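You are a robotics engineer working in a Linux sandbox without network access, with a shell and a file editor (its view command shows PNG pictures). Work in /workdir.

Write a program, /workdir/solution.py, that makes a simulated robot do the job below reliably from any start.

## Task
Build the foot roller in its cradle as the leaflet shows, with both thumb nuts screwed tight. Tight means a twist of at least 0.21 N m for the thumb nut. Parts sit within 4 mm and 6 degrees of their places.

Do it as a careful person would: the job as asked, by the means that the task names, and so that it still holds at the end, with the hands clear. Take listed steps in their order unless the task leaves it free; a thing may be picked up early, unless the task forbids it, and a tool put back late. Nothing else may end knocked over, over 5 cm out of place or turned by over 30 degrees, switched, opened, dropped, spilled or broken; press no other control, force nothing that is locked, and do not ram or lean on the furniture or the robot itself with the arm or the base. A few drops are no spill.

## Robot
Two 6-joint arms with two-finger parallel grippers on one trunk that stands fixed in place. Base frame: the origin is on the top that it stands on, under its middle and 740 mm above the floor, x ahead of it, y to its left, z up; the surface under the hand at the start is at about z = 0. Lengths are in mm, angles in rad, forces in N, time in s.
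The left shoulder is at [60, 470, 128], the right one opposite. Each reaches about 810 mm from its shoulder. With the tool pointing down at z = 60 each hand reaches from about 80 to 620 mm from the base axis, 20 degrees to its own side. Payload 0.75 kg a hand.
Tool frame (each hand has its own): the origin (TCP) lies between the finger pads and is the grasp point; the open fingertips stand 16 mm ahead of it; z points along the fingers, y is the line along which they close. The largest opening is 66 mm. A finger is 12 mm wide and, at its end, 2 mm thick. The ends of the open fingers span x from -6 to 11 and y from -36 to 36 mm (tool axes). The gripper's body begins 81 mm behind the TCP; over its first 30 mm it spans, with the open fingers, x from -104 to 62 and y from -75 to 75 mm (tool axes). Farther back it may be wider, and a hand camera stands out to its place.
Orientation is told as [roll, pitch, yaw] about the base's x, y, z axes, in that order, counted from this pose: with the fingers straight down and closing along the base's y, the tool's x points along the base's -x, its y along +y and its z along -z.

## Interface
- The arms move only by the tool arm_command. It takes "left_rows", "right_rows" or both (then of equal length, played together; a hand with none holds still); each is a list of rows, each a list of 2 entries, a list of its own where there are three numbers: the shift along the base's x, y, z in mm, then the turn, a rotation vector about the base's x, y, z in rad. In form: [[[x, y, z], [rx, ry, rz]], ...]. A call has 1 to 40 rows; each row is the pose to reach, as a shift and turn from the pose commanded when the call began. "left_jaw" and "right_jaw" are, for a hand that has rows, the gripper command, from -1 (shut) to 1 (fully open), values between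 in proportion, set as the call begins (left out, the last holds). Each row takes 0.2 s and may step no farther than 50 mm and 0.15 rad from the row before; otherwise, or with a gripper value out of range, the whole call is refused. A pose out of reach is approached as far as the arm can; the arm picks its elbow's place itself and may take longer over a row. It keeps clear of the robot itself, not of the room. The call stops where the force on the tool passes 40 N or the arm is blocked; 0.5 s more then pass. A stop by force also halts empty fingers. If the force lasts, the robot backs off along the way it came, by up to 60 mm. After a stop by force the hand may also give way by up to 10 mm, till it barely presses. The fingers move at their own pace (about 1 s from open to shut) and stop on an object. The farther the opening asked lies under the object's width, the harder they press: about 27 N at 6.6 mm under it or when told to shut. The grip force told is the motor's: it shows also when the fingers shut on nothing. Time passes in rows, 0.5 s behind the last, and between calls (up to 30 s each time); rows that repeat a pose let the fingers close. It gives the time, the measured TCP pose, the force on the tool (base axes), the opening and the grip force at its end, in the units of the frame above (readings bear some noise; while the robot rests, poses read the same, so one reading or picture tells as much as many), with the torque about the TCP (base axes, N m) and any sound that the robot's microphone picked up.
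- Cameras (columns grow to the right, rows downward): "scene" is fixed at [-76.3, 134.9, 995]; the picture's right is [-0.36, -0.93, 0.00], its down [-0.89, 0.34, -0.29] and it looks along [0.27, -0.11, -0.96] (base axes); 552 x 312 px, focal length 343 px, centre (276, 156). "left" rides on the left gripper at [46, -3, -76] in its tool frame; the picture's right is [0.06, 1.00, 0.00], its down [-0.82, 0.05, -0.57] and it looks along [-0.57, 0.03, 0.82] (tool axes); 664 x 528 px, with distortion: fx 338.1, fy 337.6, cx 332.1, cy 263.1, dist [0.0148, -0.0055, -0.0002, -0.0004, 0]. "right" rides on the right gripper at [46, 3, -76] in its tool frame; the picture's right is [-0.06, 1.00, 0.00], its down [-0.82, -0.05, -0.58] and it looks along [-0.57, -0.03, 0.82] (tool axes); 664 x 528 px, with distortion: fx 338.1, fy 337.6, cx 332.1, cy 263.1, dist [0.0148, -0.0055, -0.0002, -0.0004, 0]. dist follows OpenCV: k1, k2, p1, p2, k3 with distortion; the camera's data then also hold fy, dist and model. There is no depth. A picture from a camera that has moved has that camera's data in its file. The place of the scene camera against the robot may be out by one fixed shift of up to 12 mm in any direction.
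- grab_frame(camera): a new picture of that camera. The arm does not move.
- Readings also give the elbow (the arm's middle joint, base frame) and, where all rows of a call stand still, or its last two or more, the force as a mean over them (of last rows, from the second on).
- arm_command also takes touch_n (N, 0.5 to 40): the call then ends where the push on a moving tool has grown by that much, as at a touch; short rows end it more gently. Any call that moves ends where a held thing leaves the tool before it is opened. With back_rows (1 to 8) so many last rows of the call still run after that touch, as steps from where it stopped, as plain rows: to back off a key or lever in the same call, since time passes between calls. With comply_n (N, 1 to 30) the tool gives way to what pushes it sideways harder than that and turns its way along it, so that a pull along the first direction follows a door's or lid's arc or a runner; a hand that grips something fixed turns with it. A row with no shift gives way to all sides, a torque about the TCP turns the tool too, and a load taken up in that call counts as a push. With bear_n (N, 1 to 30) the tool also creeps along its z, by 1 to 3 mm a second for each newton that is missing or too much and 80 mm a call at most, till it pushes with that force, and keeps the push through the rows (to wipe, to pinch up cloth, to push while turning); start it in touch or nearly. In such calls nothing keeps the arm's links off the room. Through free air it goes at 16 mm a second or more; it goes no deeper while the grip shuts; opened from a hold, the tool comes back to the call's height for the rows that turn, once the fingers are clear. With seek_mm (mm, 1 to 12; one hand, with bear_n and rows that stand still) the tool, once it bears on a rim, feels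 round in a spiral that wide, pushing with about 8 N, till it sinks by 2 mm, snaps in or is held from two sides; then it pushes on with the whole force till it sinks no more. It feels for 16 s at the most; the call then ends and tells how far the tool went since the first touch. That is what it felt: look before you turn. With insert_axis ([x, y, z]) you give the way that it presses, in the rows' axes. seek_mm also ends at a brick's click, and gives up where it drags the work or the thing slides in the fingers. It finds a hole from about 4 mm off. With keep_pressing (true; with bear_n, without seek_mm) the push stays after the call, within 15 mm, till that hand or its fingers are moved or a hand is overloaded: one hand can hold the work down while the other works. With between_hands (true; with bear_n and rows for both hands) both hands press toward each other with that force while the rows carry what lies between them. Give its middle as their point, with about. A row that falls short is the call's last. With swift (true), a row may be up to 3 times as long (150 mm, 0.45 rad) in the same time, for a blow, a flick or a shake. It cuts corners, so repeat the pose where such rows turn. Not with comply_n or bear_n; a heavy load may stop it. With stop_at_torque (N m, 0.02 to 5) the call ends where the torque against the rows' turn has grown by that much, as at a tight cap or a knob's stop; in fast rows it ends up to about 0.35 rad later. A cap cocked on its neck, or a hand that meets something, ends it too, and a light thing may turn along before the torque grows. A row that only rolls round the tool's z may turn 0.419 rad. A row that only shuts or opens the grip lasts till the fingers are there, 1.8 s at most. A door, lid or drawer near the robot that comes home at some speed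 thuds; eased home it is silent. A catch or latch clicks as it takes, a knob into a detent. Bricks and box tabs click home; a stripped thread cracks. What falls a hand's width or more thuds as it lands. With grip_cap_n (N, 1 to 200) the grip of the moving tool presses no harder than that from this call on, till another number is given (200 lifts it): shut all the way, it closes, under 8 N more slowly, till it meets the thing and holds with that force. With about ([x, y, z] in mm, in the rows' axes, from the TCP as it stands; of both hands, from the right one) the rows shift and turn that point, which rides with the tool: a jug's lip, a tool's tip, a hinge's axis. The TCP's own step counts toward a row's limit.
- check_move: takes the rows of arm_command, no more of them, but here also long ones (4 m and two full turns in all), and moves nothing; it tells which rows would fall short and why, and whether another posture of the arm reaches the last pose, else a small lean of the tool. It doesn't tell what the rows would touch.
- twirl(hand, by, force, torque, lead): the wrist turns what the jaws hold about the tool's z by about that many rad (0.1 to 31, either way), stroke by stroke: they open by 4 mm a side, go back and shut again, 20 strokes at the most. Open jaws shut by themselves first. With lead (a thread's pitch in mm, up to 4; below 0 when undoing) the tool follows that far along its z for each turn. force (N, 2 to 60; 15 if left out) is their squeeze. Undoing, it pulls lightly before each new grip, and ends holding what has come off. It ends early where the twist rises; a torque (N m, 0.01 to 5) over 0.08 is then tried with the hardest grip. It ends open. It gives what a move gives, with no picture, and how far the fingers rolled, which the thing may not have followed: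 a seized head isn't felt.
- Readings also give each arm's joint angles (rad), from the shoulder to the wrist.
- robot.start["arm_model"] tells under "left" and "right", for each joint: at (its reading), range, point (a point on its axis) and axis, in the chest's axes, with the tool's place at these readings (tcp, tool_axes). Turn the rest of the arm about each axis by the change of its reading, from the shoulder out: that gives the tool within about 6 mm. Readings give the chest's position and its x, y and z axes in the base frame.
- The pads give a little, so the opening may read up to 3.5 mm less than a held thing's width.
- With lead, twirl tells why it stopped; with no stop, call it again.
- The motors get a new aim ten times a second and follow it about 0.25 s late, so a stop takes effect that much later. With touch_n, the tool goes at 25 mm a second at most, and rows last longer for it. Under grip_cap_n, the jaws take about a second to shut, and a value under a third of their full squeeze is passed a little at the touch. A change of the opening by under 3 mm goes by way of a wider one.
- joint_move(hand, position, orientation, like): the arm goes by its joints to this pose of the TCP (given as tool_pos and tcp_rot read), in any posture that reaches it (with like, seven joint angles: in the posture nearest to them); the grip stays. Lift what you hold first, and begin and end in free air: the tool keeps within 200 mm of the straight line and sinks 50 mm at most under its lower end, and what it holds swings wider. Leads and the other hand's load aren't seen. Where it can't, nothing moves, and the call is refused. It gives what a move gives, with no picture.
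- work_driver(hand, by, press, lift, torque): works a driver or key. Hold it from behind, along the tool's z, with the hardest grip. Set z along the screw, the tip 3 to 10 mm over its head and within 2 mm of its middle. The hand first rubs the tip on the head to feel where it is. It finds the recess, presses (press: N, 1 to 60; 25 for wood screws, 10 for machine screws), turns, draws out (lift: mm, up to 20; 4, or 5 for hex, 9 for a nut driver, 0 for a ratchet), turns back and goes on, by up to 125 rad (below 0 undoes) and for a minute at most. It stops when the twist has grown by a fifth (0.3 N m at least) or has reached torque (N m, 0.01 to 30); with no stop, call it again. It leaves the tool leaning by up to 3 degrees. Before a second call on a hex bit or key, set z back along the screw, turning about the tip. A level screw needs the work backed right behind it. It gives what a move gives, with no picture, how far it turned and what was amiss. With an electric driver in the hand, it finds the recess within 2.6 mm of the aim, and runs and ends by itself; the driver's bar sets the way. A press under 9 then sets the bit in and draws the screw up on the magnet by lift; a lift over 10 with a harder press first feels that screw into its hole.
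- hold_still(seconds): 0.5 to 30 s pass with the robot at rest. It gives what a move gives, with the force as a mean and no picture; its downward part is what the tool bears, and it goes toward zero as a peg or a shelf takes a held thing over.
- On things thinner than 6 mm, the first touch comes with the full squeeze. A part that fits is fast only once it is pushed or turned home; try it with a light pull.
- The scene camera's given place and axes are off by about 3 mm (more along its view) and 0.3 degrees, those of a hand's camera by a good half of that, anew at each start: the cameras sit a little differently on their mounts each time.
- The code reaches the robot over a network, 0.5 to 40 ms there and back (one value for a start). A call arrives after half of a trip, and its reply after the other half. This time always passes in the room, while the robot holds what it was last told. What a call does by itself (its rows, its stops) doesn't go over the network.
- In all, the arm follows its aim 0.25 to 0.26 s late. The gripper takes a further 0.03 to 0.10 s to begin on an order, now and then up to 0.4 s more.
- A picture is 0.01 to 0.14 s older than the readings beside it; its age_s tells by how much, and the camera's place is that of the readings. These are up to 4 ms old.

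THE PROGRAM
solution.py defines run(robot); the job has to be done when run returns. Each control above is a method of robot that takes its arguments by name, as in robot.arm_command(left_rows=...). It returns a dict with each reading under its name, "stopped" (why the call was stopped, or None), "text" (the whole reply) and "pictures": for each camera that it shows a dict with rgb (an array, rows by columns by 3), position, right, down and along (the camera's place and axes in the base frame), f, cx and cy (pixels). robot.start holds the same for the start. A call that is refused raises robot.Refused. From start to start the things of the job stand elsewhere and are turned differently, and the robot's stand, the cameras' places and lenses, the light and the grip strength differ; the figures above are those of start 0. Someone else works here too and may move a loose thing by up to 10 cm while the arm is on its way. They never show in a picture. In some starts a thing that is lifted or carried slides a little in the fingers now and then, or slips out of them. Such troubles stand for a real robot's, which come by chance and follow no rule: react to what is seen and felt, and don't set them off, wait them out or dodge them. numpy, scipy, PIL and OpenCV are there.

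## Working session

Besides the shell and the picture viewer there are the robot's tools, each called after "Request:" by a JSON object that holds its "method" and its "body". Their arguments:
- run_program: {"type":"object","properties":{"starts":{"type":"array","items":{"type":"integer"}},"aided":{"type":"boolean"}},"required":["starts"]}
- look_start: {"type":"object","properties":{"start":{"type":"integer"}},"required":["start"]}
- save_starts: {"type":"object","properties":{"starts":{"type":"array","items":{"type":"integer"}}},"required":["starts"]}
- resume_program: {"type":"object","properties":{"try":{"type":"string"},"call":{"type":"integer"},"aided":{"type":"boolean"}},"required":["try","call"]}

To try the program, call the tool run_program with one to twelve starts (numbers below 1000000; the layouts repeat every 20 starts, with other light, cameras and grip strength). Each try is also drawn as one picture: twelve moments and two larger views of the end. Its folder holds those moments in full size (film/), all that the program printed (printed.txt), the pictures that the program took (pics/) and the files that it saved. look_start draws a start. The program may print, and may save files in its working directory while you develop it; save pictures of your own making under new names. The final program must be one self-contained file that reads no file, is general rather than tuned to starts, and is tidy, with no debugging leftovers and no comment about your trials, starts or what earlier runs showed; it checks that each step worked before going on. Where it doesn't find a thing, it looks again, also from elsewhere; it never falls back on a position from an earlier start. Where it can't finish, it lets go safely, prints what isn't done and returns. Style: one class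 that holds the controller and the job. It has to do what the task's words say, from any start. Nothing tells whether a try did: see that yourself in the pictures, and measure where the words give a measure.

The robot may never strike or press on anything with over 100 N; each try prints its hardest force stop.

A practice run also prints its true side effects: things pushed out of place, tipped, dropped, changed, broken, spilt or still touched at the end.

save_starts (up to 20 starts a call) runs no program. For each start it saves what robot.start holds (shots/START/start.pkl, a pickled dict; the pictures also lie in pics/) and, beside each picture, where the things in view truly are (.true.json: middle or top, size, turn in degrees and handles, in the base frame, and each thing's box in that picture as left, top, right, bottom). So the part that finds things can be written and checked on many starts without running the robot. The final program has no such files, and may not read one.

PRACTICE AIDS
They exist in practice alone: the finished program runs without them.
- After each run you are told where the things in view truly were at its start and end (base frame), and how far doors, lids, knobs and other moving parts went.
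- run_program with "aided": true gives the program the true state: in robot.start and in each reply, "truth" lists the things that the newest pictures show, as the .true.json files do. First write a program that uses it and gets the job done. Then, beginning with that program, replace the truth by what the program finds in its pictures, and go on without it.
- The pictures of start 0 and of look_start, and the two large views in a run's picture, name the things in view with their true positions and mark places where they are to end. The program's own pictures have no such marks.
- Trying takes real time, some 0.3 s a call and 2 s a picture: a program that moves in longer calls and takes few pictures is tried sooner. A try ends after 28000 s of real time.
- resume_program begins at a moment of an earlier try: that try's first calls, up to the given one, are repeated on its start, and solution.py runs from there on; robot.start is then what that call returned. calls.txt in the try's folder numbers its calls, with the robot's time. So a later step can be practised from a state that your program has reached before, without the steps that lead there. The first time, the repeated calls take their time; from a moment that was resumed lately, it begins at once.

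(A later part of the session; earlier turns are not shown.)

```bash
cd /workdir && cat dev/src/a_base.py dev/src/g_job.py
```

```text
"""Builds the foot roller in its cradle: axles, rollers, beads, upper cheek, thumb nuts.

The frame in the cradle serves as a calibration target: fitting its outline in the hand
pictures tells how far each arm's joints and camera lie from their readings.  Every part is
found in pictures, looked at again before it is gripped, measured in the fingers, steered over
its place, felt into it, and checked in a picture afterwards.  Lengths are in mm, angles in rad;
poses are 4 x 4 matrices in the base frame.
"""
from types import SimpleNamespace

import cv2
import numpy as np
from numpy.linalg import inv, norm
from scipy.optimize import least_squares
from scipy.spatial.transform import Rotation

from devlog import LOG, TRUTH, SHOW, CHECKPOINT #DEV
# ---- The robot

HANDS = ("left", "right")
OTHER = {"left": "right", "right": "left"}
SIDE = {"left": 1, "right": -1}
UP = np.array([0.0, 0.0, 1.0])
FINGERS_DOWN = np.diag([-1.0, 1.0, -1.0])
UPPER_ARM, ELBOW_KINK, FOREARM, HAND_LENGTH = 305.85, 0.19595, 300.0, 199.8
WRIST_SPAN = (150.0, 594.0)     # usable distance from shoulder to wrist
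FULL_OPENING = 66.0
TRAIL = np.array([3.5, 11.0, 6.0, 1.0, 1.5, 4.0]) / 1000    # a joint stops this far behind its aim
BEND_RANGE, ROLL_RANGE = 2.14, 2.9

# ---- The kit

CRADLE_HALF, CRADLE_TOP = (134.4, 39.4), 11.3
CHEEK_HALF, CHEEK_THICK = (100.0, 24.0), 14.0
DECK = 26.0                     # top of the lower cheek
PITCH, HOLE_RADIUS = 46.0, 4.27
POST_AT, POST_RADIUS, POST_TOP = 83.4, 7.9, 125.5
STUD_RADIUS, STUD_TOP, STUD_HOLE_RADIUS = 2.8, 148.2, 3.5
AXLE_LENGTH, TENON = 125.0, 13.0
AXLE_TOP = DECK + AXLE_LENGTH - TENON
ROOF = POST_TOP + CHEEK_THICK   # top of the upper cheek
HOLDER_HALF, HOLDER_TOP, HOLDER_PITCH, HOLDER_FLOOR = (75.0, 30.0), 36.0, 45.0, 6.0
LEAFLET_WIDTH, LEAFLET_HEIGHT, LEAFLET_LEAN = 420.0, 265.0, 134.0
SIDE_WALL, BACK_WALL, TABLE_EDGE = 595.0, 425.0, 385.0      # from the cradle, which is screwed down
TIGHT, TIGHTEN_TO = 0.21, 0.31           # a thumb nut's twist in N m: the least, and the aim

# Colours as (log red/green, log green/blue, log green), counted from the table's.
COLOUR = {
    "cradle": (0.31, 0.25, 0.0), "cheek": (0.68, 0.22, -0.6), "post": (0.75, 0.40, -1.1),
    "stud": (0.36, 1.1, -0.3), "axle": (0.37, 0.34, -0.4), "holder": (0.40, 0.29, -0.3),
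    "roller": (0.47, 0.45, -0.1), "bead": (0.64, 0.05, -1.0), "nut": (0.45, 0.42, -0.1),
    "paper": (0.15, 0.05, 0.55),
}
COLOUR_WEIGHT = np.array([1.0, 0.6, 0.2], np.float32)
BARE_AXLE = (0.0, 1.0, 0.35, 0.06)      # the plane between an axle's colours and a bead's

# Turned parts as convex profiles of (radius, height), from the foot up.
PROFILE = {
    "roller": [[(16, 0), (18.4, 2.6), (18.4, 46.6), (16, 49.2)]],
    "bead": [[(13.5, 0), (17.6, 4), (17.6, 28.8), (13.5, 32.8)]],
    "nut": [[(10.5, 0), (10.5, 7)], [(13, 7), (15, 9), (15, 18.5), (14.2, 20.3), (12.5, 21)]],
    "axle": [[(2.3, 0), (4, 3.5), (4, TENON)],
             [(5.4, TENON), (6, TENON + 0.6), (6, AXLE_LENGTH - TENON - 0.6),
              (5.4, AXLE_LENGTH - TENON)],
             [(4, AXLE_LENGTH - TENON), (4, AXLE_LENGTH - 3.5), (2.3, AXLE_LENGTH)]],
    "post": [[(POST_RADIUS, DECK), (POST_RADIUS, POST_TOP)]],
    "stud": [[(STUD_RADIUS, POST_TOP), (STUD_RADIUS, STUD_TOP - 1), (2.0, STUD_TOP)]],
}
HEIGHT = {kind: pieces[-1][-1][1] for kind, pieces in PROFILE.items()} | {"cheek": CHEEK_THICK}
FOOT = {kind: pieces[0][0][1] for kind, pieces in PROFILE.items()}
RADIUS = {"roller": 18.5, "bead": 18.5, "nut": 15.0, "axle": 6.0, "cheek": CHEEK_HALF[1]}
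BORES = {"roller": [(0, 6.75), (HEIGHT["roller"], 6.75)],       # their mouths as (height, radius)
         "bead": [(0, 6.75), (HEIGHT["bead"], 6.75)], "nut": [(0, 3.0)]}
KINDS = ("axle", "roller", "bead", "cheek", "nut")
SLIDERS = ("roller", "bead")                            # they slide down their axles once let go
SLACK = dict.fromkeys(KINDS, 1.8) | {"bead": 4.5}       # pixels that a near outline may be off by

# The leaflet's steps: each part and the place of its foot, in the frame's axes.
STEPS = ([("axle", (k * PITCH, 0, DECK - TENON)) for k in (-1, 0, 1)]
         + [("roller", (k * PITCH, 0, DECK + level * HEIGHT["roller"]))
            for level in (0, 1) for k in (-1, 1)]
         + [("bead", (0, 0, DECK + level * HEIGHT["bead"])) for level in (0, 1, 2)]
         + [("cheek", (0, 0, POST_TOP))]
         + [("nut", (k * POST_AT, 0, ROOF)) for k in (-1, 1)])

# How each part is gripped: a point between the pads (tool frame) and its height on the part.
GRIP = {"axle": ((2.3, 0, 8), 90.0), "roller": ((2.3, 0, 8), 38.0), "bead": ((2.3, 0, 8), 21.0),
        "cheek": ((2.3, 0, 12), 7.0), "nut": ((1.0, 0, 8), 14.5)}

# How a part may have moved in the fingers: (slid down, swung about the pads).
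SLIDES = [(slide, 0) for slide in range(-4, 21, 4)]
SWINGS = [(0, swing) for swing in (-0.3, -0.15, 0.15, 0.3)]

# Where a part's foot must find its way onto a peg or into a hole: (height, miss that it forgives).
GATES = {"axle": [(DECK, 1.6)], "roller": [(AXLE_TOP, 3.5), (AXLE_TOP - TENON, 1.3)],
         "bead": [(AXLE_TOP, 3.5), (AXLE_TOP - TENON, 1.3)],
         "cheek": [(STUD_TOP, 1.1), (AXLE_TOP - 2, 1.6)], "nut": [(STUD_TOP, 1.1)]}

# From how far beyond and above its first gate the held part's place is looked at.
LOOKOUT = {"axle": (0, 16), "roller": (28, 22), "bead": (28, 22), "cheek": (0, 16), "nut": (28, 14)}

# How far the hand may lean from a gripped part's axis: to fit it, and to move it on the table.
LEANS = (0.0, 0.08, 0.16, -0.1, 0.24, 0.32, -0.2, 0.4, -0.3)
TABLE_LEANS = LEANS + (-0.45, 0.55, -0.6, 0.7, -0.75)

# Where the left hand looks from (x, y, z, yaw, lean); the right one mirrors it.
SURVEY = [(250, 260, 280, -0.5, -0.15), (300, 330, 280, 0.1, 0.0), (200, 300, 290, -1.5, -0.2),
          (170, 290, 290, 0.0, -0.15)]
WIDER_SURVEY = [(390, 420, 270, -0.4, 0.0), (110, 260, 290, -2.2, -0.1),
                (270, 300, 290, 1.3, -0.1), (300, 420, 280, -1.4, 0.0), (210, 130, 270, 0.0, -0.1),
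                (300, 170, 270, -2.6, 0.0)]
PARKED = (310, 410, 250, -0.5, 0.0)

# How a hand looks at a point: (turn from the arm's own direction, height, lean).
FRAME_VIEWS = [(0.0, 230, 0.0), (1.1, 215, 0.0), (2.0, 200, 0.0), (0.9, 195, 0.25),
               (0.2, 195, 0.4), (-0.6, 200, 0.1)]
CHECK_VIEWS = [(1.1, 210, 0.25), (1.1, 215, 0.0), (0.2, 210, 0.4), (1.8, 215, 0.1)]
SEARCH_VIEWS = [(0.0, 240, 0.0), (1.6, 230, 0.05), (-1.4, 230, 0.05)]
CLOSE_VIEWS = [(0.0, 130, 0.2), (1.5, 130, 0.2), (-1.3, 130, 0.2)]


# ---- Poses

def unit(v):
    return v / (norm(v, axis=-1, keepdims=True) + 1e-12)


def rot(vector):
    return cv2.Rodrigues(np.asarray(vector, float))[0]


def pose(position=(0, 0, 0), axes=np.eye(3)):
    T = np.eye(4)
    T[:3, :3], T[:3, 3] = axes, position
    return T


def flat_pose(x, y, yaw=0.0, z=0.0):
    return pose((x, y, z), rot((0, 0, yaw)))


def apply(T, points):
    return np.asarray(points, float) @ T[:3, :3].T + T[:3, 3]


def shifted(T, shift):
    return pose(T[:3, 3] + shift, T[:3, :3])


def nudged(T, step, pivot=None):
    """T shifted by step[:3] and turned by step[3:] about the pivot (its own origin if None)."""
    pivot = T[:3, 3] if pivot is None else pivot
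    turn = rot(step[3:])
    return pose(pivot + step[:3] + turn @ (T[:3, 3] - pivot), turn @ T[:3, :3])


def gap(A, B):
    """The step that nudges A onto B."""
    return np.r_[B[:3, 3] - A[:3, 3], Rotation.from_matrix(B[:3, :3] @ A[:3, :3].T).as_rotvec()]


def paced(corners, step):
    """Poses along the lines between corner poses, at most step apart and closer at both ends."""
    ways = [gap(a, b) for a, b in zip(corners, corners[1:])]
    ends = np.cumsum([0] + [max(norm(way[:3]) / step, norm(way[3:]) / 0.135, 1e-6) for way in ways])
    count = int(ends[-1] + 1.6)
    speeds = np.minimum(1, 0.4 + 0.4 * np.minimum(np.arange(count), np.arange(count)[::-1]))
    speeds = np.insert(speeds, count // 2, 1.0) if speeds.sum() < ends[-1] else speeds
    stops = np.interp(np.cumsum(speeds) * ends[-1] / speeds.sum(), ends, np.arange(len(ends)))
    legs = np.minimum(stops.astype(int), len(ways) - 1)
    return [nudged(corners[leg], (stop - leg) * ways[leg]) for leg, stop in zip(legs, stops)]


def wrap(angle, period=2 * np.pi):
    return (angle + period / 2) % period - period / 2


def heading(v):
    return np.arctan2(v[1], v[0])


def tilt(T):
    return np.arccos(np.clip(T[2, 2], -1, 1))


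def lies(T):
    """Whether a part with this pose lies on its side."""
    return abs(T[2, 2]) < 0.5


def tool_axes(yaw, lean=0.0):
    """Fingers down, the camera looking along yaw, the fingertips swung that way by lean."""
    return rot((0, 0, yaw)) @ rot((0, -lean, 0)) @ FINGERS_DOWN


# ---- Arm kinematics (joints: waist, shoulder, elbow, forearm roll, wrist bend, hand roll)

def link_poses(shoulder, q):
    T, links = pose(shoulder), []
    for turn, length in (((0, 0, q[0]), 0), ((0, q[1] + ELBOW_KINK, 0), 0),
                         ((0, q[2] - ELBOW_KINK, 0), UPPER_ARM), ((0, 0, q[3]), FOREARM),
                         ((0, q[4], 0), 0), ((0, 0, q[5]), HAND_LENGTH)):
        T = T @ pose((0, 0, length), rot(turn))
        links.append(T)
    return links


def forward(shoulder, q):
    return link_poses(shoulder, q)[-1]


def jacobian(shoulder, q, point):
    """How a point that rides with the tool moves with each joint."""
    return np.array([np.cross(T[:3, axis], point - T[:3, 3])
                     for T, axis in zip(link_poses(shoulder, q), (2, 1, 1, 2, 1, 2))]).T


def stretch(shoulder, T):
    return norm(T[:3, 3] - HAND_LENGTH * T[:3, 2] - shoulder)


def inverse(shoulder, T):
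    """Joint angles for a tool pose, with the elbow up and the wrist bent down."""
    wrist = T[:3, 3] - HAND_LENGTH * T[:3, 2] - shoulder
    cosine = (wrist @ wrist - UPPER_ARM ** 2 - FOREARM ** 2) / (2 * UPPER_ARM * FOREARM)
    bend = np.arccos(np.clip(cosine, -1, 1))
    upper = (np.arctan2(norm(wrist[:2]), wrist[2])
             - np.arctan2(FOREARM * np.sin(bend), UPPER_ARM + FOREARM * np.cos(bend)))
    R = (rot((0, 0, heading(wrist))) @ rot((0, upper + bend, 0))).T @ T[:3, :3]
    return np.array([heading(wrist), upper - ELBOW_KINK, bend + ELBOW_KINK, heading(R[:, 2]),
                     tilt(R), np.arctan2(R[2, 1], -R[2, 0])])


def sag(q):
    """How far the arm's own weight pulls the joints past their aim."""
    fore = np.sin(q[1] + q[2])
    return np.array([0, 0.016 * np.sin(q[1] + ELBOW_KINK) + 0.010 * fore, 0.008 * fore, 0, 0, 0])



    # ---- Screwing a nut down

    def twist(self, hand):
        return self.reading[hand + "_ft_torque"][2]

    def grip_nut(self, hand, squeeze):
        self.set_jaws(hand, 0, grip_cap_n=squeeze)
        if abs(self.opening(hand) - 2 * RADIUS["nut"]) > 5:
            raise RuntimeError("the nut is not on its stud")

    def wind_back(self, hand, goal, angle):
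        """Opens, turns the wrist back with the fingertips clear of the cheek, and centres anew."""
        pads = GRIP["nut"][0]
        self.set_jaws(hand, 52, grip_cap_n=200)
        for share in (0.2, 0.8):
            low = goal[2, 3] - apply(self.tool(hand), pads)[2] + max(self.preload(hand), 0)
            if abs(low) > 1:
                self.command(hand, [shifted(self.aim[hand], np.clip(low, -2, 8) * UP)])
            self.roll(hand, -share * angle)
        self.steer(hand, pose(pads), goal, 0.8)

    def tighten(self, hand, drag):
        """Turns a snug nut on in small steps till it is tight or the pads slip over its knurl.

        Gives the twist reached, less the wrist's own drag.
        """
        self.grip_nut(hand, 200)
        twists, reached = [0.0, 0.0], []
        for _ in range(24):
            self.roll(hand, 0.025)
            twists.append(self.twist(hand) - drag)
            reached.append(np.mean(twists[-3:]))
            if reached[-1] > TIGHTEN_TO or reached[-1] < max(reached) - 0.07:
                break
        LOG('tighten',drag,np.array(twists[2:]),self.reading[hand+'_finger_force'],TRUTH('nut',self.tool(hand)[:3,3]))#DEV
        return max(reached)

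    def screw_down(self, hand, seat):
        """Runs the nut down stroke by stroke till the twist rises, then tightens it."""
        drags, snug, tries = [0.09], False, 0
        for _ in range(24):
            if snug:
                twist = self.tighten(hand, np.median(drags))
                if twist > max(TIGHTEN_TO - 0.02 * tries, TIGHT + 0.03):
                    return
                snug = twist > 0.07
                tries += snug
            else:
                self.grip_nut(hand, 18)
                snug = self.roll(hand, ROLL_RANGE - self.read_joints(hand)[5], 0.2,
                                 stop_at_torque=0.08)
                drags += [] if snug else [self.twist(hand)]
                LOG('stroke',snug,self.twist(hand),self.opening(hand),(apply(self.tool(hand),GRIP['nut'][0])-seat[:3,3]).round(1),'%.1f'%self.preload(hand),(TRUTH('nut',seat[:3,3]) or [0])[1:],(TRUTH('frame',seat[:3,3]) or [0]*3)[2])#DEV
            wrist = self.read_joints(hand)[5]
            self.wind_back(hand, shifted(seat, max(17, 22 - len(drags)) * UP),
                           np.pi * (wrist > 2.0) if snug else wrist + ROLL_RANGE)
        raise RuntimeError("the nut does not get tight")

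    def back_to_nut(self, place):
        """Brings the open fingers round the nut if it was left on its stud; tells if it was."""
        hand, tool = self.on_stud.hand, self.on_stud.tool
        if self.held[hand] or not self.inspect(hand, "nut", place + 3 * UP, tolerance=7.0):
            self.check_frame()
            self.last_seen.setdefault("nut", tool[:3, 3])
            self.on_stud = None
            return False
        self.travel(hand, shifted(tool, 30 * UP), 52)
        self.move(hand, shifted(tool, 7 * UP), step=8)
        if not self.touch_down(hand, tool, GRIP["nut"][0]):
            raise RuntimeError("the fingers do not get down round the nut")
        return True

    def fit_nut(self, place):
        if not (self.on_stud and self.back_to_nut(place)):
            plan, seat = self.fetch("nut", place), self.frame @ pose(place)
            self.on_stud = SimpleNamespace(hand=plan.hand, seat=seat,
                                           tool=shifted(seat @ plan.put, 6 * UP))
            self.on_stud.seat = self.lower_in(plan, place) @ pose(place)
            CHECKPOINT('on stud')#DEV
        hand = self.on_stud.hand
        self.held[hand] = None
        self.command(hand, [shifted(self.aim[hand], np.clip(self.preload(hand) - 4, 0, 30) * UP)])
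        self.look(hand)#DEV
        self.screw_down(hand, self.on_stud.seat)
        return hand

    # ---- Checking the work

    def shows_seated(self, view, frame, kind, place, tolerance):
        """Whether a picture shows a part at its place on the frame."""
        seat = frame @ pose(place)
        if kind == "bead":
            facing = 5 * unit((view.camera[:3, 3] - seat[:3, 3]) * (1, 1, 0))
            heights = np.r_[np.linspace(8, HEIGHT[kind] - 6, 10), HEIGHT[kind] + np.arange(7, 12)]
            colours = sample(view.colour, project(view, view.camera,
                                                  seat[:3, 3] + facing + heights[:, None] * UP))
            bare = colours @ BARE_AXLE[:3] + BARE_AXLE[3]
            LOG('seated? bead',place,np.median(bare[:10]),np.median(bare[10:]))#DEV
            return np.median(bare[:10]) < 0 < np.median(bare[10:])
        others = [(part.kind, part.place) for part in self.built if norm(part.place - place) > 1]
        others += [("post", (x, 0, 0)) for x in (-POST_AT, POST_AT)]
        rods = sum((part_rods(other, frame @ pose(at), 0) for other, at in others), [])
        fit = fit_outline([view], part_outline(kind), seat, (0.7, 0.7, 1.5, 0.005, 0.005, 0.002),
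                          (8, 5, 3), rods, slack=1.5)
        LOG('seated?',kind,place,fit.count,fit.share,gap(seat,fit.pose)[:3])#DEV
        return fit.count > 15 and fit.share > 0.48 and norm(gap(seat, fit.pose)[:3]) < tolerance

    def inspect(self, hand, kind, place, tolerance=4.0):
        """Looks, from several sides if need be, whether a part sits at its place."""
        point = apply(self.frame, place if kind == "nut" else (place[0] / 2, 0, 70))
        shares = []
        for view in filter(None, (self.view_from(hand, point, *angle) for angle in CHECK_VIEWS)):
            frame = fit_outline([view], self.assembly_outline, self.frame,
                                (1.5, 1.5, 0.5, 0.003, 0.003, 0.005), (6, 4, 3))
            SHOW('check',view,(self.assembly_outline,self.frame,()))#DEV
            LOG('check frame',frame.count,frame.share)#DEV
            if self.shows_seated(view, frame.pose, kind, place, tolerance):
                return True
            shares.append(frame.share)
        self.upset = max(shares, default=1) < 0.35
        return False

    # ---- Keeping track of the parts

    def known(self, kind):
        return [part for part in self.loose if part.kind == kind]

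    def forget(self, part):
        self.loose = [other for other in self.loose if other is not part]
        self.last_seen[part.kind] = middle(part)

    def missing(self, kind):
        """How many parts of a kind are neither built in nor known to lie somewhere."""
        return (sum(step[0] == kind for step in STEPS)
                - sum(part.kind == kind for part in self.loose + self.built))

    def note_parts(self, views, kinds):
        """Takes what these pictures show into the list of loose parts."""
        for kind in kinds:
            for part in self.find_parts(views, kind):
                same = [old for old in self.known(kind) if norm(middle(old) - middle(part)) < 26]
                if part.score > 0.15 or (not same and self.missing(kind) > 0):
                    self.loose = [old for old in self.loose if not any(old is s for s in same)]
                    self.loose.append(part)
        LOG('stock',[(p.kind[0],*p.pose[:2,3].round().astype(int).tolist(),round(p.score,1),round(tilt(p.pose))) for p in self.loose])#DEV

    def search_views(self, kind):
        """Sets of pictures: first of where a part was last, then of more and more of the table."""
        if kind in self.last_seen:
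            yield self.views_of(self.last_seen.pop(kind) * (1, 1, 0), SEARCH_VIEWS)
        self.stand_back()
        yield [self.look("scene")]
        yield self.survey(SURVEY)
        for x in (90, -110):
            yield self.views_of(self.frame[:3, 3] + (x, 0, 0), SEARCH_VIEWS)
        self.stand_back()
        yield self.survey(WIDER_SURVEY)

    def search(self, kind):
        """Looks for the missing parts of a kind, in whatever pose they may have come to rest."""
        if kind == "nut":
            views = self.views_of(apply(self.frame, ROOF * UP), SEARCH_VIEWS)
            if views and (part := self.nut_on_cheek(views)):
                self.loose.append(part)
                return
        others = [other for other in KINDS[KINDS.index(kind):] if other != kind or kind == "axle"]
        examined = []
        for views in filter(None, self.search_views(kind)):
            if len(views) > 1:
                self.note_parts(views, others)
            for guess in self.strays(views, kind):
                if self.missing(kind) > 0 and all(norm(guess[:3, 3] - at) > 30 for at in examined):
                    examined.append(guess[:3, 3])
                    self.examine(kind, guess[:3, 3])
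            if self.missing(kind) <= 0:
                return

    def examine(self, kind, point):
        """Looks closely at a point of the table, and notes the part if there is one."""
        views = self.views_of(point, CLOSE_VIEWS)
        for guess in self.strays(views, kind) if views else ():
            if norm(guess[:3, 3] - point) < 80 and (part := self.fit_stray(views, kind, guess)):
                self.loose.append(part)
                return

    def take_stock(self):
        self.recover()
        views = self.survey(SURVEY)
        if not self.calibrate_on_frame(views):
            views += self.survey(WIDER_SURVEY)
            if not self.calibrate_on_frame(views):
                raise RuntimeError("the frame is not to be seen")
        self.find_leaflet(views)
        self.note_parts(views, KINDS)

    # ---- The job

    def boxed_in(self, part):
        """Whether what is built before its turn would leave no room to grip a part."""
        earlier = [placed_balls(self.frame @ pose(place), part_balls(kind)) for kind, place in STEPS
                   if KINDS.index(kind) <= KINDS.index(part.kind)][:-1]
        for hand in HANDS:
            balls = np.concatenate([self.obstacles(hand, self.loose, other_hand=False)] + earlier)
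            if any(self.table_grip(hand, part.kind, part.pose, lean, balls, 8)
                   for lean in TABLE_LEANS):
                return False
        return True

    def make_room(self):
        """Moves parts out of the narrow places that the growing roller would shut off."""
        for part in list(self.loose):
            if part.kind != "axle" and tilt(part.pose) < 0.2 and self.boxed_in(part):
                place = [place for kind, place in STEPS if kind == part.kind][-1]
                LOG('BOXED',part.kind,part.pose[:2,3])#DEV
                if plan := self.plan_relay([part], np.array(place)):
                    self.pick(plan)
                    self.set_down(plan.hand, plan.spot, plan.put)

    def fetch(self, kind, place):
        """Gets a part into a hand that can fit it, by way of the table if need be."""
        for hand in HANDS:
            if self.held[hand]:
                self.put_back(hand)
        if self.missing(kind) > 0 and (kind in self.last_seen or not self.known(kind)):
            self.search(kind)
        for _ in range(6):
            parts = self.known(kind)
            fallen = [part for part in parts if tilt(part.pose) > 0.4]
            plan = (self.best_plan(fallen, place) or self.plan_relay(fallen, place)
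                    or self.best_plan(parts, place) or self.plan_relay(parts, place))
            if not plan:
                for part in parts:
                    self.forget(part)
                break
            self.pick(plan)
            if plan.spot is None:
                return plan
            self.set_down(plan.hand, plan.spot, plan.put)
        raise LookupError(f"no {kind} is found within reach")

    def put_back(self, hand):
        plan = self.held[hand].plan
        self.set_down(hand, plan.at, plan.pick)

    def slip_on(self, kind, place):
        """Puts a part on; one that leaves the fingers right over its place may still be on."""
        plan = self.fetch(kind, place)
        try:
            self.lower_in(plan, place)
        except RuntimeError:
            miss = self.held_pose(plan.hand)[:3, 3] - apply(self.frame, place)
            if self.holds(plan.hand) or norm(miss[:2]) > 8:
                raise
        return plan.hand

    def check_frame(self):
        if self.upset:
            raise LookupError("the frame no longer stands upright in its cradle")

    def fit_part(self, kind, place):
        self.check_frame()
        hand = self.fit_nut(place) if kind == "nut" else self.slip_on(kind, place)
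        self.let_go(hand, 190)
        self.recover()
        part = SimpleNamespace(kind=kind, place=place, pose=self.frame @ pose(place))
        self.built.append(part)
        self.last_seen.pop(kind, None)
        if not self.inspect(hand, kind, place):
            self.built.pop()
            self.last_seen[kind] = middle(part)
            raise RuntimeError(f"the {kind} is not seen at its place")
        self.on_stud = None

    def recover(self):
        """Brings the hands into free air, and notes what has left the fingers."""
        for hand in HANDS:
            if self.held[hand] and not self.holds(hand):
                self.last_seen[self.held[hand].kind] = self.held_pose(hand)[:3, 3]
                self.held[hand] = None
            if self.held[hand]:
                self.rise(hand, 195)
            elif self.tool(hand)[2, 3] < 175:
                self.let_go(hand, 190)
            if hand in self.unsure:
                self.regain_aim(hand)

    def persist(self, action, *arguments):
        """Does something, and does it anew after each setback, within reason."""
        patience, trouble = 8, None
        while patience > 0:
            try:
                if trouble:
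                    self.recover()
                return action(*arguments)
            except (RuntimeError, LookupError, self.robot.Refused) as setback:
                LOG('SETBACK',repr(setback))#DEV
                if type(setback) in (KeyError,IndexError):raise#DEV
                trouble = setback
                patience -= 3 if isinstance(setback, LookupError) else 1
        raise RuntimeError(trouble)

    def stand_back(self):
        for hand in HANDS:
            if self.held[hand]:
                self.put_back(hand)
        for hand in sorted(HANDS, key=lambda hand: abs(self.tool(hand)[1, 3])):
            self.park(hand)

    def build(self):
        try:
            self.persist(self.take_stock)
            CHECKPOINT('stock')#DEV
            self.persist(self.make_room)
            for kind, place in STEPS:
                self.persist(self.fit_part, kind, np.array(place, float))
                CHECKPOINT(kind)#DEV
            print("The foot roller is built and both thumb nuts are tight.")
        except RuntimeError as trouble:
            left = ", ".join(kind for kind, _ in STEPS[len(self.built):])
            print(f"Not done ({trouble}). Still to be fitted: {left}.")
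        try:
            self.persist(self.recover)
            self.persist(self.stand_back)
        except RuntimeError as trouble:
            print(f"The hands could not be drawn back ({trouble}).")


def run(robot):
    FootRollerBuilder(robot).build()
```

```bash
cd /workdir && cat dev/src/e_find.py dev/src/c_room.py
```

```text
    def look_from(self, hand, tool):
        """A picture from a pose of the open hand, or None where the hand has no room."""
        if self.room_for(hand, tool, FULL_OPENING, self.obstacles(hand)) > 22:
            if path := self.route(hand, tool, FULL_OPENING):
                self.move(hand, *path, opening=FULL_OPENING)
                return self.look(hand)
        return None

    def view_from(self, hand, point, turn, height, lean):
        """A picture with a point just before the fingers, from higher up if need be, or None."""
        axes = tool_axes(self.bearing(hand, point) + SIDE[hand] * turn, lean)
        sight, camera = axes @ unit(np.array([-0.2, 0, 1])), axes @ self.mount(hand)[:3, 3]
        for level in [height] + list(range(height + 40, 215, 40)):
            place = point + sight * (level + camera[2] - point[2]) / sight[2] - camera
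            tool = self.within_reach(hand, pose(place, axes), 15)
            if self.reaches(hand, tool) and (view := self.look_from(hand, tool)):
                return view
        return None

    def views_of(self, point, angles):
        """Pictures of a point of the table from several sides, by the hand that gets there best."""
        views = []
        for hand in sorted(HANDS, key=lambda hand: -SIDE[hand] * point[1]):
            if len(views) < 2 and norm((point - self.shoulder[hand])[:2]) < 720:
                self.park(OTHER[hand])
                views += [view for angle in angles if (view := self.view_from(hand, point, *angle))]
        return views

    def calibrate_on_frame(self, views):
        """Finds the frame in the survey's pictures, then measures it closely with each hand."""
        spotted = [(view, fit) for view in views if (fit := self.spot_frame(view))]
        if not spotted:
            return False
        best = max((fit for _, fit in spotted), key=lambda fit: fit.count)
        self.frame = flat_pose(*best.pose[:2, 3], heading(best.pose[:, 0]) % np.pi)
        for view, fit in spotted:
            self.note_sighting(view, fit.pose)
        self.calibrate()
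        self.find_leaflet(views)
        for hand in HANDS:
            for angle in FRAME_VIEWS:
                view = self.view_from(hand, self.frame[:3, 3] + 40 * UP, *angle)
                if view is None:
                    continue
                views.append(view)
                fit = self.spot_frame(view)
                if fit and self.note_sighting(view, fit.pose):
                    self.calibrate()
            self.park(hand)
        self.sightings = []
        for view in views:
            self.place_camera(view)
            self.note_sighting(view, self.frame)
        if any(sum(s.hand == hand for s in self.sightings) < 2 for hand in HANDS):
            return False
        self.calibrate()
        return True

    # ---- Finding the things

    def survey(self, stations):
        """Pictures of the table from stations high above it, by each hand on its side."""
        views = []
        for hand in HANDS:
            views += [view for station in stations
                      if (view := self.look_from(hand, self.station(hand, station)))]
            self.park(hand)
        return views

    def station(self, hand, station):
        x, y, z, yaw, lean = station
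        return self.within_reach(hand, pose((x, SIDE[hand] * y, z),
                                            tool_axes(SIDE[hand] * yaw, lean)))

    def park(self, hand):
        tool = self.station(hand, PARKED)
        if norm(gap(self.tool(hand), tool)[:3]) > 30:
            self.travel(hand, tool)
        if hand in self.unsure:
            self.regain_aim(hand)

    def merged_map(self, views, name, width, height, masks):
        """The top-down map of a colour, as the mean over the pictures that show each place."""
        maps = sum(top_down(view, np.dstack([likeness(view, name, width) * mask, mask]), height)
                   for view, mask in zip(views, masks))
        return maps[..., 0] / np.maximum(maps[..., 1], 1)

    def find_leaflet(self, views):
        for view in views:
            self.place_camera(view)
        paper = self.merged_map(views, "paper", 0.13, 0, [view.free for view in views])
        (score, found), = best_matches([paper], leaflet_pattern, 250, np.arange(-0.8, 0.81, 0.04))
        if score > 0.3:
            self.leaflet = fit_outline(views, leaflet_outline, found,
                                       (8, 12, 0.1, 1e-4, 1e-4, 0.03), (22, 14, 8), slack=4.0).pose

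    def open_table(self, view, with_holder=True):
        """The mask of a picture's parts that show none of the frame, leaflet and holder."""
        mask = view.free.copy()
        hulls = [slab_corners(self.frame, CRADLE_HALF, 16)]
        hulls += [slab_corners(self.frame @ pose((x, 0, 0)), (8, 8), STUD_TOP)
                  for x in (-POST_AT, POST_AT)]
        hulls += [part_corners(part) for part in self.built]
        if self.leaflet is not None:
            hulls.append(apply(self.leaflet, [(k * LEAFLET_LEAN, y * LEAFLET_WIDTH / 2,
                                               k * LEAFLET_HEIGHT)
                                              for k in (0, 1) for y in (-1, 1)]))
        if with_holder and self.holder is not None:
            hulls.append(slab_corners(self.holder, HOLDER_HALF, HOLDER_TOP))
            hulls += [part_corners(part) for part in self.known("axle")]
        for hull in hulls:
            blank(mask, view, view.camera, hull, margin=2)
        return mask

    def find_holder(self, views):
        """Finds the holder and tells which axles stand in it."""
        masks = [self.open_table(view, with_holder=False) for view in views]
        wood = self.merged_map(views, "holder", 0.15, HOLDER_TOP, masks)
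        (score, guess), = best_matches([wood], slab_pattern(HOLDER_HALF), 105,
                                       np.arange(0, np.pi, 0.06))
        if score < 0.3:
            return []
        self.holder = fit_outline(views, holder_outline, guess, (5, 5, 0.3, 0.002, 0.002, 0.08),
                                  (8, 5, 3)).pose
        axles = []
        for k in (-1, 0, 1):
            guess = self.holder @ pose((k * HOLDER_PITCH, 0, HOLDER_FLOOR))
            fit = fit_outline(views, stocked_axle_outline, guess, (2, 2, 0.3, 0.01, 0.01, 0.001),
                              (8, 5, 3), slack=2.0)
            if fit.share > 0.33:
                axles.append(SimpleNamespace(kind="axle", pose=fit.pose, score=fit.share))
        return axles

    def find_parts(self, views, kind):
        """Parts of a kind that stand on the table in these pictures, the surest first."""
        if kind == "axle":
            return self.find_holder(views)
        seen = []
        for view in views:
            like = likeness(view, kind, 0.24) * self.open_table(view)
            maps = [top_down(view, like, HEIGHT[kind])]
            if kind == "cheek":
                guesses = best_matches(maps, slab_pattern(CHEEK_HALF), 125,
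                                       np.arange(0, np.pi, 0.08))
            else:
                guesses = best_matches(maps, disc_pattern(kind), 27, count=8)
            for score, guess in guesses:
                if score > 0.25 and (part := self.confirm_part(view, kind, guess)):
                    seen.append(part)
        parts = []
        for part in sorted(seen, key=lambda part: -part.score):
            same = [p for p in parts if norm(gap(p.pose, part.pose)[:2]) < 26]
            if same:
                same[0].score += part.score
            else:
                parts.append(part)
        return sorted(parts, key=lambda part: -part.score)

    def confirm_part(self, view, kind, guess):
        """The part, if its outline fits the picture near the guess."""
        distance = norm(guess[:3, 3] - view.camera[:3, 3])
        fit = fit_outline([view], part_outline(kind), guess,
                          (6, 6, 1.0, 0.003, 0.003, 0.1 if kind == "cheek" else 0.001),
                          [int(reach * 250 / distance) + 2 for reach in (7, 4, 2, 1)],
                          slack=0.7 + 150 / distance)
        if fit.count < 35 or fit.share < 0.6:
            return None
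        return SimpleNamespace(kind=kind, pose=fit.pose, share=fit.share, count=fit.count,
                               score=(fit.share - 0.5) * min(1, fit.count / 60) * 300 / distance)

    def strays(self, views, kind):
        """Flat poses of the patches that could be a part of a kind and are no known thing."""
        masks = [self.open_table(view) for view in views]
        for view, mask in zip(views, masks):
            for part in self.loose:
                blank(mask, view, view.camera, part_corners(part))
        half = CHEEK_HALF if kind == "cheek" else (HEIGHT[kind] / 2, RADIUS[kind])
        seen = self.merged_map(views, kind, 0.24, np.clip(RADIUS[kind], 10, 16), masks)
        x, y = MAP_X - self.frame[0, 3], MAP_Y - self.frame[1, 3]
        table = (x > -TABLE_EDGE) & (x < BACK_WALL) & (y > -SIDE_WALL) & (seen != 0)
        found = best_matches([np.maximum(seen + 0.5, 0) * table], patch_pattern(half),
                             norm(half) + 20, np.arange(0, np.pi, 5 / half[0]), count=3,
                             apart=half[0] + 20)
        LOG('strays',kind,[(round(s,2),g[:2,3]) for s,g in found])#DEV
        return [guess for score, guess in found if score > 0.12]

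    def nut_on_cheek(self, views):
        """The loose nut that these pictures show on the upper cheek, if they show one."""
        masks = [view.free.copy() for view in views]
        for view, mask in zip(views, masks):
            for part in self.built:
                if part.kind == "nut":
                    blank(mask, view, view.camera, part_corners(part))
        seen = self.merged_map(views, "nut", 0.24, ROOF + RADIUS["nut"], masks)
        x, y, _ = apply(inv(self.frame), np.dstack([MAP_X, MAP_Y, 0 * MAP_X])).transpose(2, 0, 1)
        half = (RADIUS["nut"] - 2,) * 2
        (score, guess), = best_matches([np.maximum(seen + 0.5, 0) * in_box(x, y, CHEEK_HALF, 8)],
                                       patch_pattern(half), 40)
        LOG('on cheek',score,guess[:2,3])#DEV
        return self.fit_stray(views, "nut", shifted(guess, ROOF * UP)) if score > 0.12 else None

    def fit_stray(self, views, kind, guess):
        """The part in the pose that fits the pictures best near a guess, if any does."""
        rods = sum((part_rods(part.kind, part.pose, 0) for part in self.loose + self.built), [])
        fits = []
        for rest, propped in rests(kind):
            spread = (8, 8, 8, 1e-3, 0.1, 0.3) if propped else (8, 8, 0.2, 1e-3, 1e-3, 0.3)
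            fit = fit_outline(views, part_outline(kind), guess @ rest, spread, (18, 12, 7, 4, 3),
                              rods, apply(guess @ rest, HEIGHT[kind] / 2 * UP), guess[:3, :3], 1.8)
            fits.append((fit.count * fit.share * (0.8 if propped else 1), fit))
        _, fit = max(fits, key=lambda entry: entry[0])
        LOG('stray',kind,fit.count,fit.share,'tilt %.0f'%np.degrees(tilt(fit.pose)),apply(fit.pose,HEIGHT[kind]/2*UP),TRUTH(kind,fit.pose[:3,3]))#DEV
        for i,v in enumerate(views):SHOW('stray%d'%i,v,(part_outline(kind),fit.pose,rods))#DEV
        low = lowest(part_boxes(kind), fit.pose) - guess[2, 3]
        if fit.count < 40 or fit.share < 0.5 or low > HOLDER_TOP + 4:
            return None
        sunk = max(0, -low - 1)
        return SimpleNamespace(kind=kind, pose=shifted(fit.pose, sunk * UP), score=fit.share)

    # ---- Keeping clear

    def obstacles(self, hand, without=(), other_hand=True):
        """Everything known that this hand must not touch."""
        balls = [mast_balls(), [(*self.shoulder[hand][:2], 20, 85)]]
        if self.frame is not None:
            balls.append(placed_balls(pose(self.frame[:3, 3]), wall_balls()))
        if other_hand:
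            balls.append(placed_balls(self.tool(OTHER[hand]), HAND_BALLS))
        for T, own in ((self.frame, frame_balls), (self.leaflet, leaflet_balls),
                       (self.holder, lambda: slab_balls(HOLDER_HALF, HOLDER_TOP))):
            if T is not None:
                balls.append(placed_balls(T, own()))
        balls += [placed_balls(part.pose, part_balls(part.kind)) for part in self.loose + self.built
                  if not any(part is other_part for other_part in without)]
        return np.concatenate(balls)

    def room_for(self, hand, tool, opening, balls):
        """The clearance that the hand, and what it holds, would have at a pose."""
        room, held = clearance(hand_boxes(opening), tool, balls), self.held[hand]
        if held:
            room = min(room, clearance(part_boxes(held.kind), tool @ held.in_tool, balls))
        return room

    def within_reach(self, hand, tool, spare=4.0):
        """The pose, leant and shifted as far as the arm's length and the elbow's room demand."""
        outward = unit((tool[:3, 3] - self.shoulder[hand]) * (1, 1, 0))
        for _ in range(40):
            if (stretch(self.shoulder[hand], tool) > WRIST_SPAN[1] - spare
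                    or self.joints_for(hand, tool)[4] > BEND_RANGE):
                tool = nudged(tool, np.r_[-1.5 * outward, 0.02 * np.cross(outward, UP)])
            elif outward[1] > 0 and not self.elbow_free(hand, tool):
                tool = shifted(tool, 4 * outward)
            else:
                break
        return tool

    def swing(self, hand, start, goal, height, pull):
        """Poses along an arc round the shoulder at a height, drawn in by pull at its middle."""
        centre = self.shoulder[hand] * (1, 1, 0)
        ends = []
        for tool in (start, goal):
            bearing = self.bearing(hand, tool[:3, 3])
            turn = rot(-bearing * UP) @ tool[:3, :3] @ FINGERS_DOWN
            lean = np.cross(UP, turn[:, 2])
            lean = unit(lean) * tilt(turn)
            spin = heading((rot(-lean) @ turn)[:, 0])
            ends.append(np.r_[bearing, norm((tool[:3, 3] - centre)[:2]), spin, lean])
        change = ends[1] - ends[0]
        count = int(max(norm(gap(start, goal)[:2]) / 24, norm(change[2:]) / 0.115)) + 2
        path = []
        for share in np.linspace(0, 1, count):
            bearing, radius, spin, *lean = ends[0] + share * change
            radius = max(radius - pull * np.sin(np.pi * share) ** 2, min(radius, 170))
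            turn = rot(bearing * UP)
            path.append(self.within_reach(hand, pose(
                centre + turn @ (radius, 0, height), turn @ rot(lean) @ tool_axes(spin))))
        return path

    def route(self, hand, goal, opening):
        """The lowest way to a pose that is well clear of everything, or None if there is none."""
        start, balls = self.tool(hand), self.obstacles(hand)
        distance = norm(gap(start, goal)[:3])
        level = (min if norm(gap(start, goal)[:2]) < 1 else max)(start[2, 3], goal[2, 3])
        most, best = min(0, self.room_for(hand, start, opening, balls) - 6), None
        for pull in (0, 70, 140):
            for height in np.arange(level, max(level, 320) + 1, 20):
                path = self.swing(hand, start, goal, height, pull)
                room = min(self.room_for(hand, tool, opening, balls) for tool in path)
                if room > min(18, 6 + distance / 4):
                    return path + [goal]
                if room > most + 2:
                    most, best = room, path + [goal]
        LOG('tight way',most,best is not None)#DEV
        return best

    def travel(self, hand, goal, opening=None):
        """Goes up, over and down to a pose."""
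        path = self.route(hand, goal, max(self.opening(hand), opening or 0))
        if path is None:
            raise RuntimeError(f"the {hand} hand has no clear way")
        self.move(hand, *path, opening=opening)

# ---- Keeping clear: obstacles are balls (x, y, z, radius), the hand is a set of boxes

HAND_BALLS = np.array([(0, 0, -20, 50), (0, 40, -95, 50), (0, -40, -95, 50), (-75, 0, -118, 50),
                       (0, 0, -190, 55)], float)
FOREARM_BOXES = np.array([((-42, -42, 0), (42, 42, FOREARM + 30))])


def balls_along(a, b, radius):
    a, b = np.asarray(a, float), np.asarray(b, float)
    places = np.linspace(a, b, int(norm(b - a) / max(radius, 6)) + 2)
    return np.c_[places, np.full(len(places), radius)]


def balls_over(corner, side_a, side_b, step):
    rows = np.linspace(corner, np.add(corner, side_b), int(norm(side_b) / step) + 2)
    places = np.concatenate([np.linspace(row, row + side_a, int(norm(side_a) / step) + 2)
                             for row in rows])
    return np.c_[places, np.full(len(places), 1.0)]


def slab_balls(half, top):
    return balls_over((-half[0], -half[1], top), (2 * half[0], 0, 0), (0, 2 * half[1], 0), 13)


def placed_balls(T, balls):
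    return np.c_[apply(T, balls[:, :3]), balls[:, 3]]


def part_balls(kind):
    if kind == "cheek":
        return slab_balls(CHEEK_HALF, CHEEK_THICK)
    if kind == "axle":
        return balls_along(6 * UP, (AXLE_LENGTH - 5) * UP, 6)
    ring = np.c_[(RADIUS[kind] - 6) * spokes(9), np.full(9, 6)]
    return np.concatenate([ring + (0, 0, z, 0) for z in np.arange(HEIGHT[kind] - 5, 0, -13)])


def frame_balls():
    balls = [slab_balls(CRADLE_HALF, CRADLE_TOP), slab_balls(np.add(CHEEK_HALF, 8), DECK - 3)]
    for x in (-POST_AT, POST_AT):
        balls += [balls_along((x, 0, DECK), (x, 0, POST_TOP - 5), 8.5),
                  balls_along((x, 0, POST_TOP), (x, 0, STUD_TOP - 2), 3.5)]
    return np.concatenate(balls)


def leaflet_balls():
    half, top = LEAFLET_WIDTH / 2, np.array([LEAFLET_LEAN, 0, LEAFLET_HEIGHT])
    props = [balls_along(share * top + (0, y, 0), (195, y, 0), 8)
             for y in (-half, half) for share in (0, 0.25, 0.5, 0.75)]
    return np.concatenate([balls_over((0, -half, 0), (0, LEAFLET_WIDTH, 0), top, 18)] + props)


def mast_balls():
    return np.concatenate([balls_along((0, 0, 10), (0, 0, 55), 50),
                           balls_along((0, 0, 70), (-130, -20, 600), 26)])


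def wall_balls():
    corner, height = (BACK_WALL, -SIDE_WALL, 10), (0, 0, 500)
    return np.concatenate([balls_over(corner, (-800, 0, 0), height, 25),
                           balls_over(corner, (0, 1300, 0), height, 25)])


def hand_boxes(opening):
    """Boxes (low corner, high corner) round the fingers, camera, gripper and wrist."""
    boxes = [((33, -14, -92), (60, 14, -66)), ((-36, -76, -118), (36, 76, -81)),
             ((-116, -34, -146), (-36, 34, -92)), ((-38, -36, -235), (38, 36, -118)),
             ((-20, -36, -81), (20, 36, -70))]
    for z, z_end, wide, thick in ((4, 16, 8, 6), (-10, 4, 12, 11), (-28, -10, 18, 16),
                                  (-45, -28, 24, 20), (-81, -45, 29, 22)):
        for side in (1, -1):
            low, high = sorted((side * opening / 2, side * (opening / 2 + thick)))
            boxes.append(((2.3 - wide, low, z), (2.3 + wide, high, z_end)))
    return np.array(boxes, float)


def part_boxes(kind):
    x, y = CHEEK_HALF if kind == "cheek" else (RADIUS[kind],) * 2
    return np.array([((-x, -y, 0), (x, y, HEIGHT[kind]))])


def clearance(boxes, T, balls):
    """The least distance, up to 40 mm, between boxes in the frame T and the balls."""
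    local = (balls[:, :3] - T[:3, 3]) @ T[:3, :3]
    margin = 40 + balls[:, 3:]
    near = ((local > boxes[:, 0].min(0) - margin) & (local < boxes[:, 1].max(0) + margin)).all(1)
    beyond = np.maximum(boxes[:, 0] - local[near, None], local[near, None] - boxes[:, 1])
    distance = norm(np.maximum(beyond, 0), axis=2) + np.minimum(beyond.max(2), 0)
    return (distance - balls[near, 3:]).min(initial=40.0)


def lowest(boxes, T):
    """The height of the lowest corner of boxes in the frame T."""
    return (boxes * T[2, :3]).min(1).sum(1).min() + T[2, 3]


def middle(part):
    return apply(part.pose, HEIGHT[part.kind] / 2 * UP)


def resting(kind, pitch):
    """The pose of a part that is pitched along x and rests on the table over the origin."""
    T = pose(axes=rot((0, pitch, 0))) @ pose(-HEIGHT[kind] / 2 * UP)
    return shifted(T, -lowest(part_boxes(kind), T) * UP)


def rests(kind):
    """Poses to try for a fallen part whose patch lies along the x axis, as (pose, propped up)."""
    level, quarters = np.pi / 2, np.arange(8 if kind == "nut" else 4) * np.pi / 4
    if kind in ("axle", "cheek"):
        flat, slopes = (level, (0, -0.2, 0.2, -0.4, 0.4)) if kind == "axle" else (0, (0, -0.1, 0.1))
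        ways = [(shift, 0, flat, slope) for slope in slopes for shift in (0, -16, 16)]
    else:
        ways = [(0, 0, end, 0) for end in quarters[::4]]
        ways += [(0, yaw, level, slope) for yaw in quarters for slope in (0, -0.2, 0.2)]
    return [(flat_pose(shift, 0, yaw) @ resting(kind, pitch + slope), slope != 0)
            for shift, yaw, pitch, slope in ways]


def slab_corners(T, half, top):
    return apply(T, [(x * half[0], y * half[1], z) for x in (-1, 1) for y in (-1, 1)
                     for z in (0, top)])


def part_corners(part):
    return slab_corners(part.pose, part_boxes(part.kind)[0, 1], HEIGHT[part.kind])


def grip_on(kind, yaw, lean):
    """The tool's pose in the frame of the upright part that it grips."""
    pads, height = GRIP[kind]
    axes = tool_axes(yaw, lean)
    return pose(height * UP - axes @ pads, axes)


def grip_poses(kind, at, lean):
    """Tool poses that grip a part, leant so far from its axis; with no lean given, by its ends."""
    if lean is None:
        turns = [tool_axes(heading(at[:, 2]) + side * np.pi / 2, swing)
                 for side in (-1, 1) for swing in (0, -0.3, 0.3, -0.6, 0.6)]
        centre = apply(at, HEIGHT[kind] / 2 * UP)
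        return [pose(centre - axes @ GRIP[kind][0], axes) for axes in turns]
    step = np.pi if kind == "cheek" or lies(at) else np.pi / 16
    slides = (0, -27, 16) if kind == "axle" and abs(lean) > 1.2 else (0,)
    return [at @ shifted(grip_on(kind, yaw, lean), slide * UP)
            for yaw in np.arange(0, 6.2, step) for slide in slides]


def ways_to_grip(part, spot):
    """Poses of a part, and leans of the hand, for taking it to a spot (None: to the frame).

    A part is turned up or over by a hand that leans half of the way at either end of the carry.
    """
    if tilt(part.pose) < 0.4:
        leans = TABLE_LEANS if spot is not None else (0.0,) if part.kind == "nut" else LEANS
        return [(part.pose, lean) for lean in leans]
    if spot is None and part.kind != "axle":
        return []
    ends, goal = [part.pose], 0 if spot is None else tilt(spot)
    if part.kind != "nut":
        ends.append(part.pose @ pose(HEIGHT[part.kind] * UP, rot((np.pi, 0, 0))))
    ways = [(at, side * ((tilt(at) + goal) / 2 + more))
            for more in (0, -0.1, 0.1, -0.2, 0.2) for side in (-1, 1) for at in ends]
    if goal and lies(part.pose) and part.kind != "axle":
        ways.append((part.pose, None))
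    return ways


def by_ends(grip):
    return abs(grip[2, 1]) > 0.7


def grip_width(kind, grip):
    return HEIGHT[kind] if by_ends(grip) else 2 * RADIUS[kind]


def jaw_gap(kind, grip):
    return min(grip_width(kind, grip) + 20, FULL_OPENING)


def centred(in_tool, kind):
    """A part's pose in the tool frame after the shut pads have squared it between them."""
    pads, across = apply(in_tool, GRIP[kind][1] * UP), in_tool[:3, 1]
    if by_ends(inv(in_tool)):
        pads, across = apply(in_tool, HEIGHT[kind] / 2 * UP), in_tool[:3, 2]
    elif kind != "cheek":
        across = unit(np.eye(3)[1] - in_tool[1, 2] * in_tool[:3, 2])
    turn = np.cross(across, (0, np.sign(across[1]), 0))
    return nudged(in_tool, np.r_[0, -pads[1], 0, turn], pads)
```

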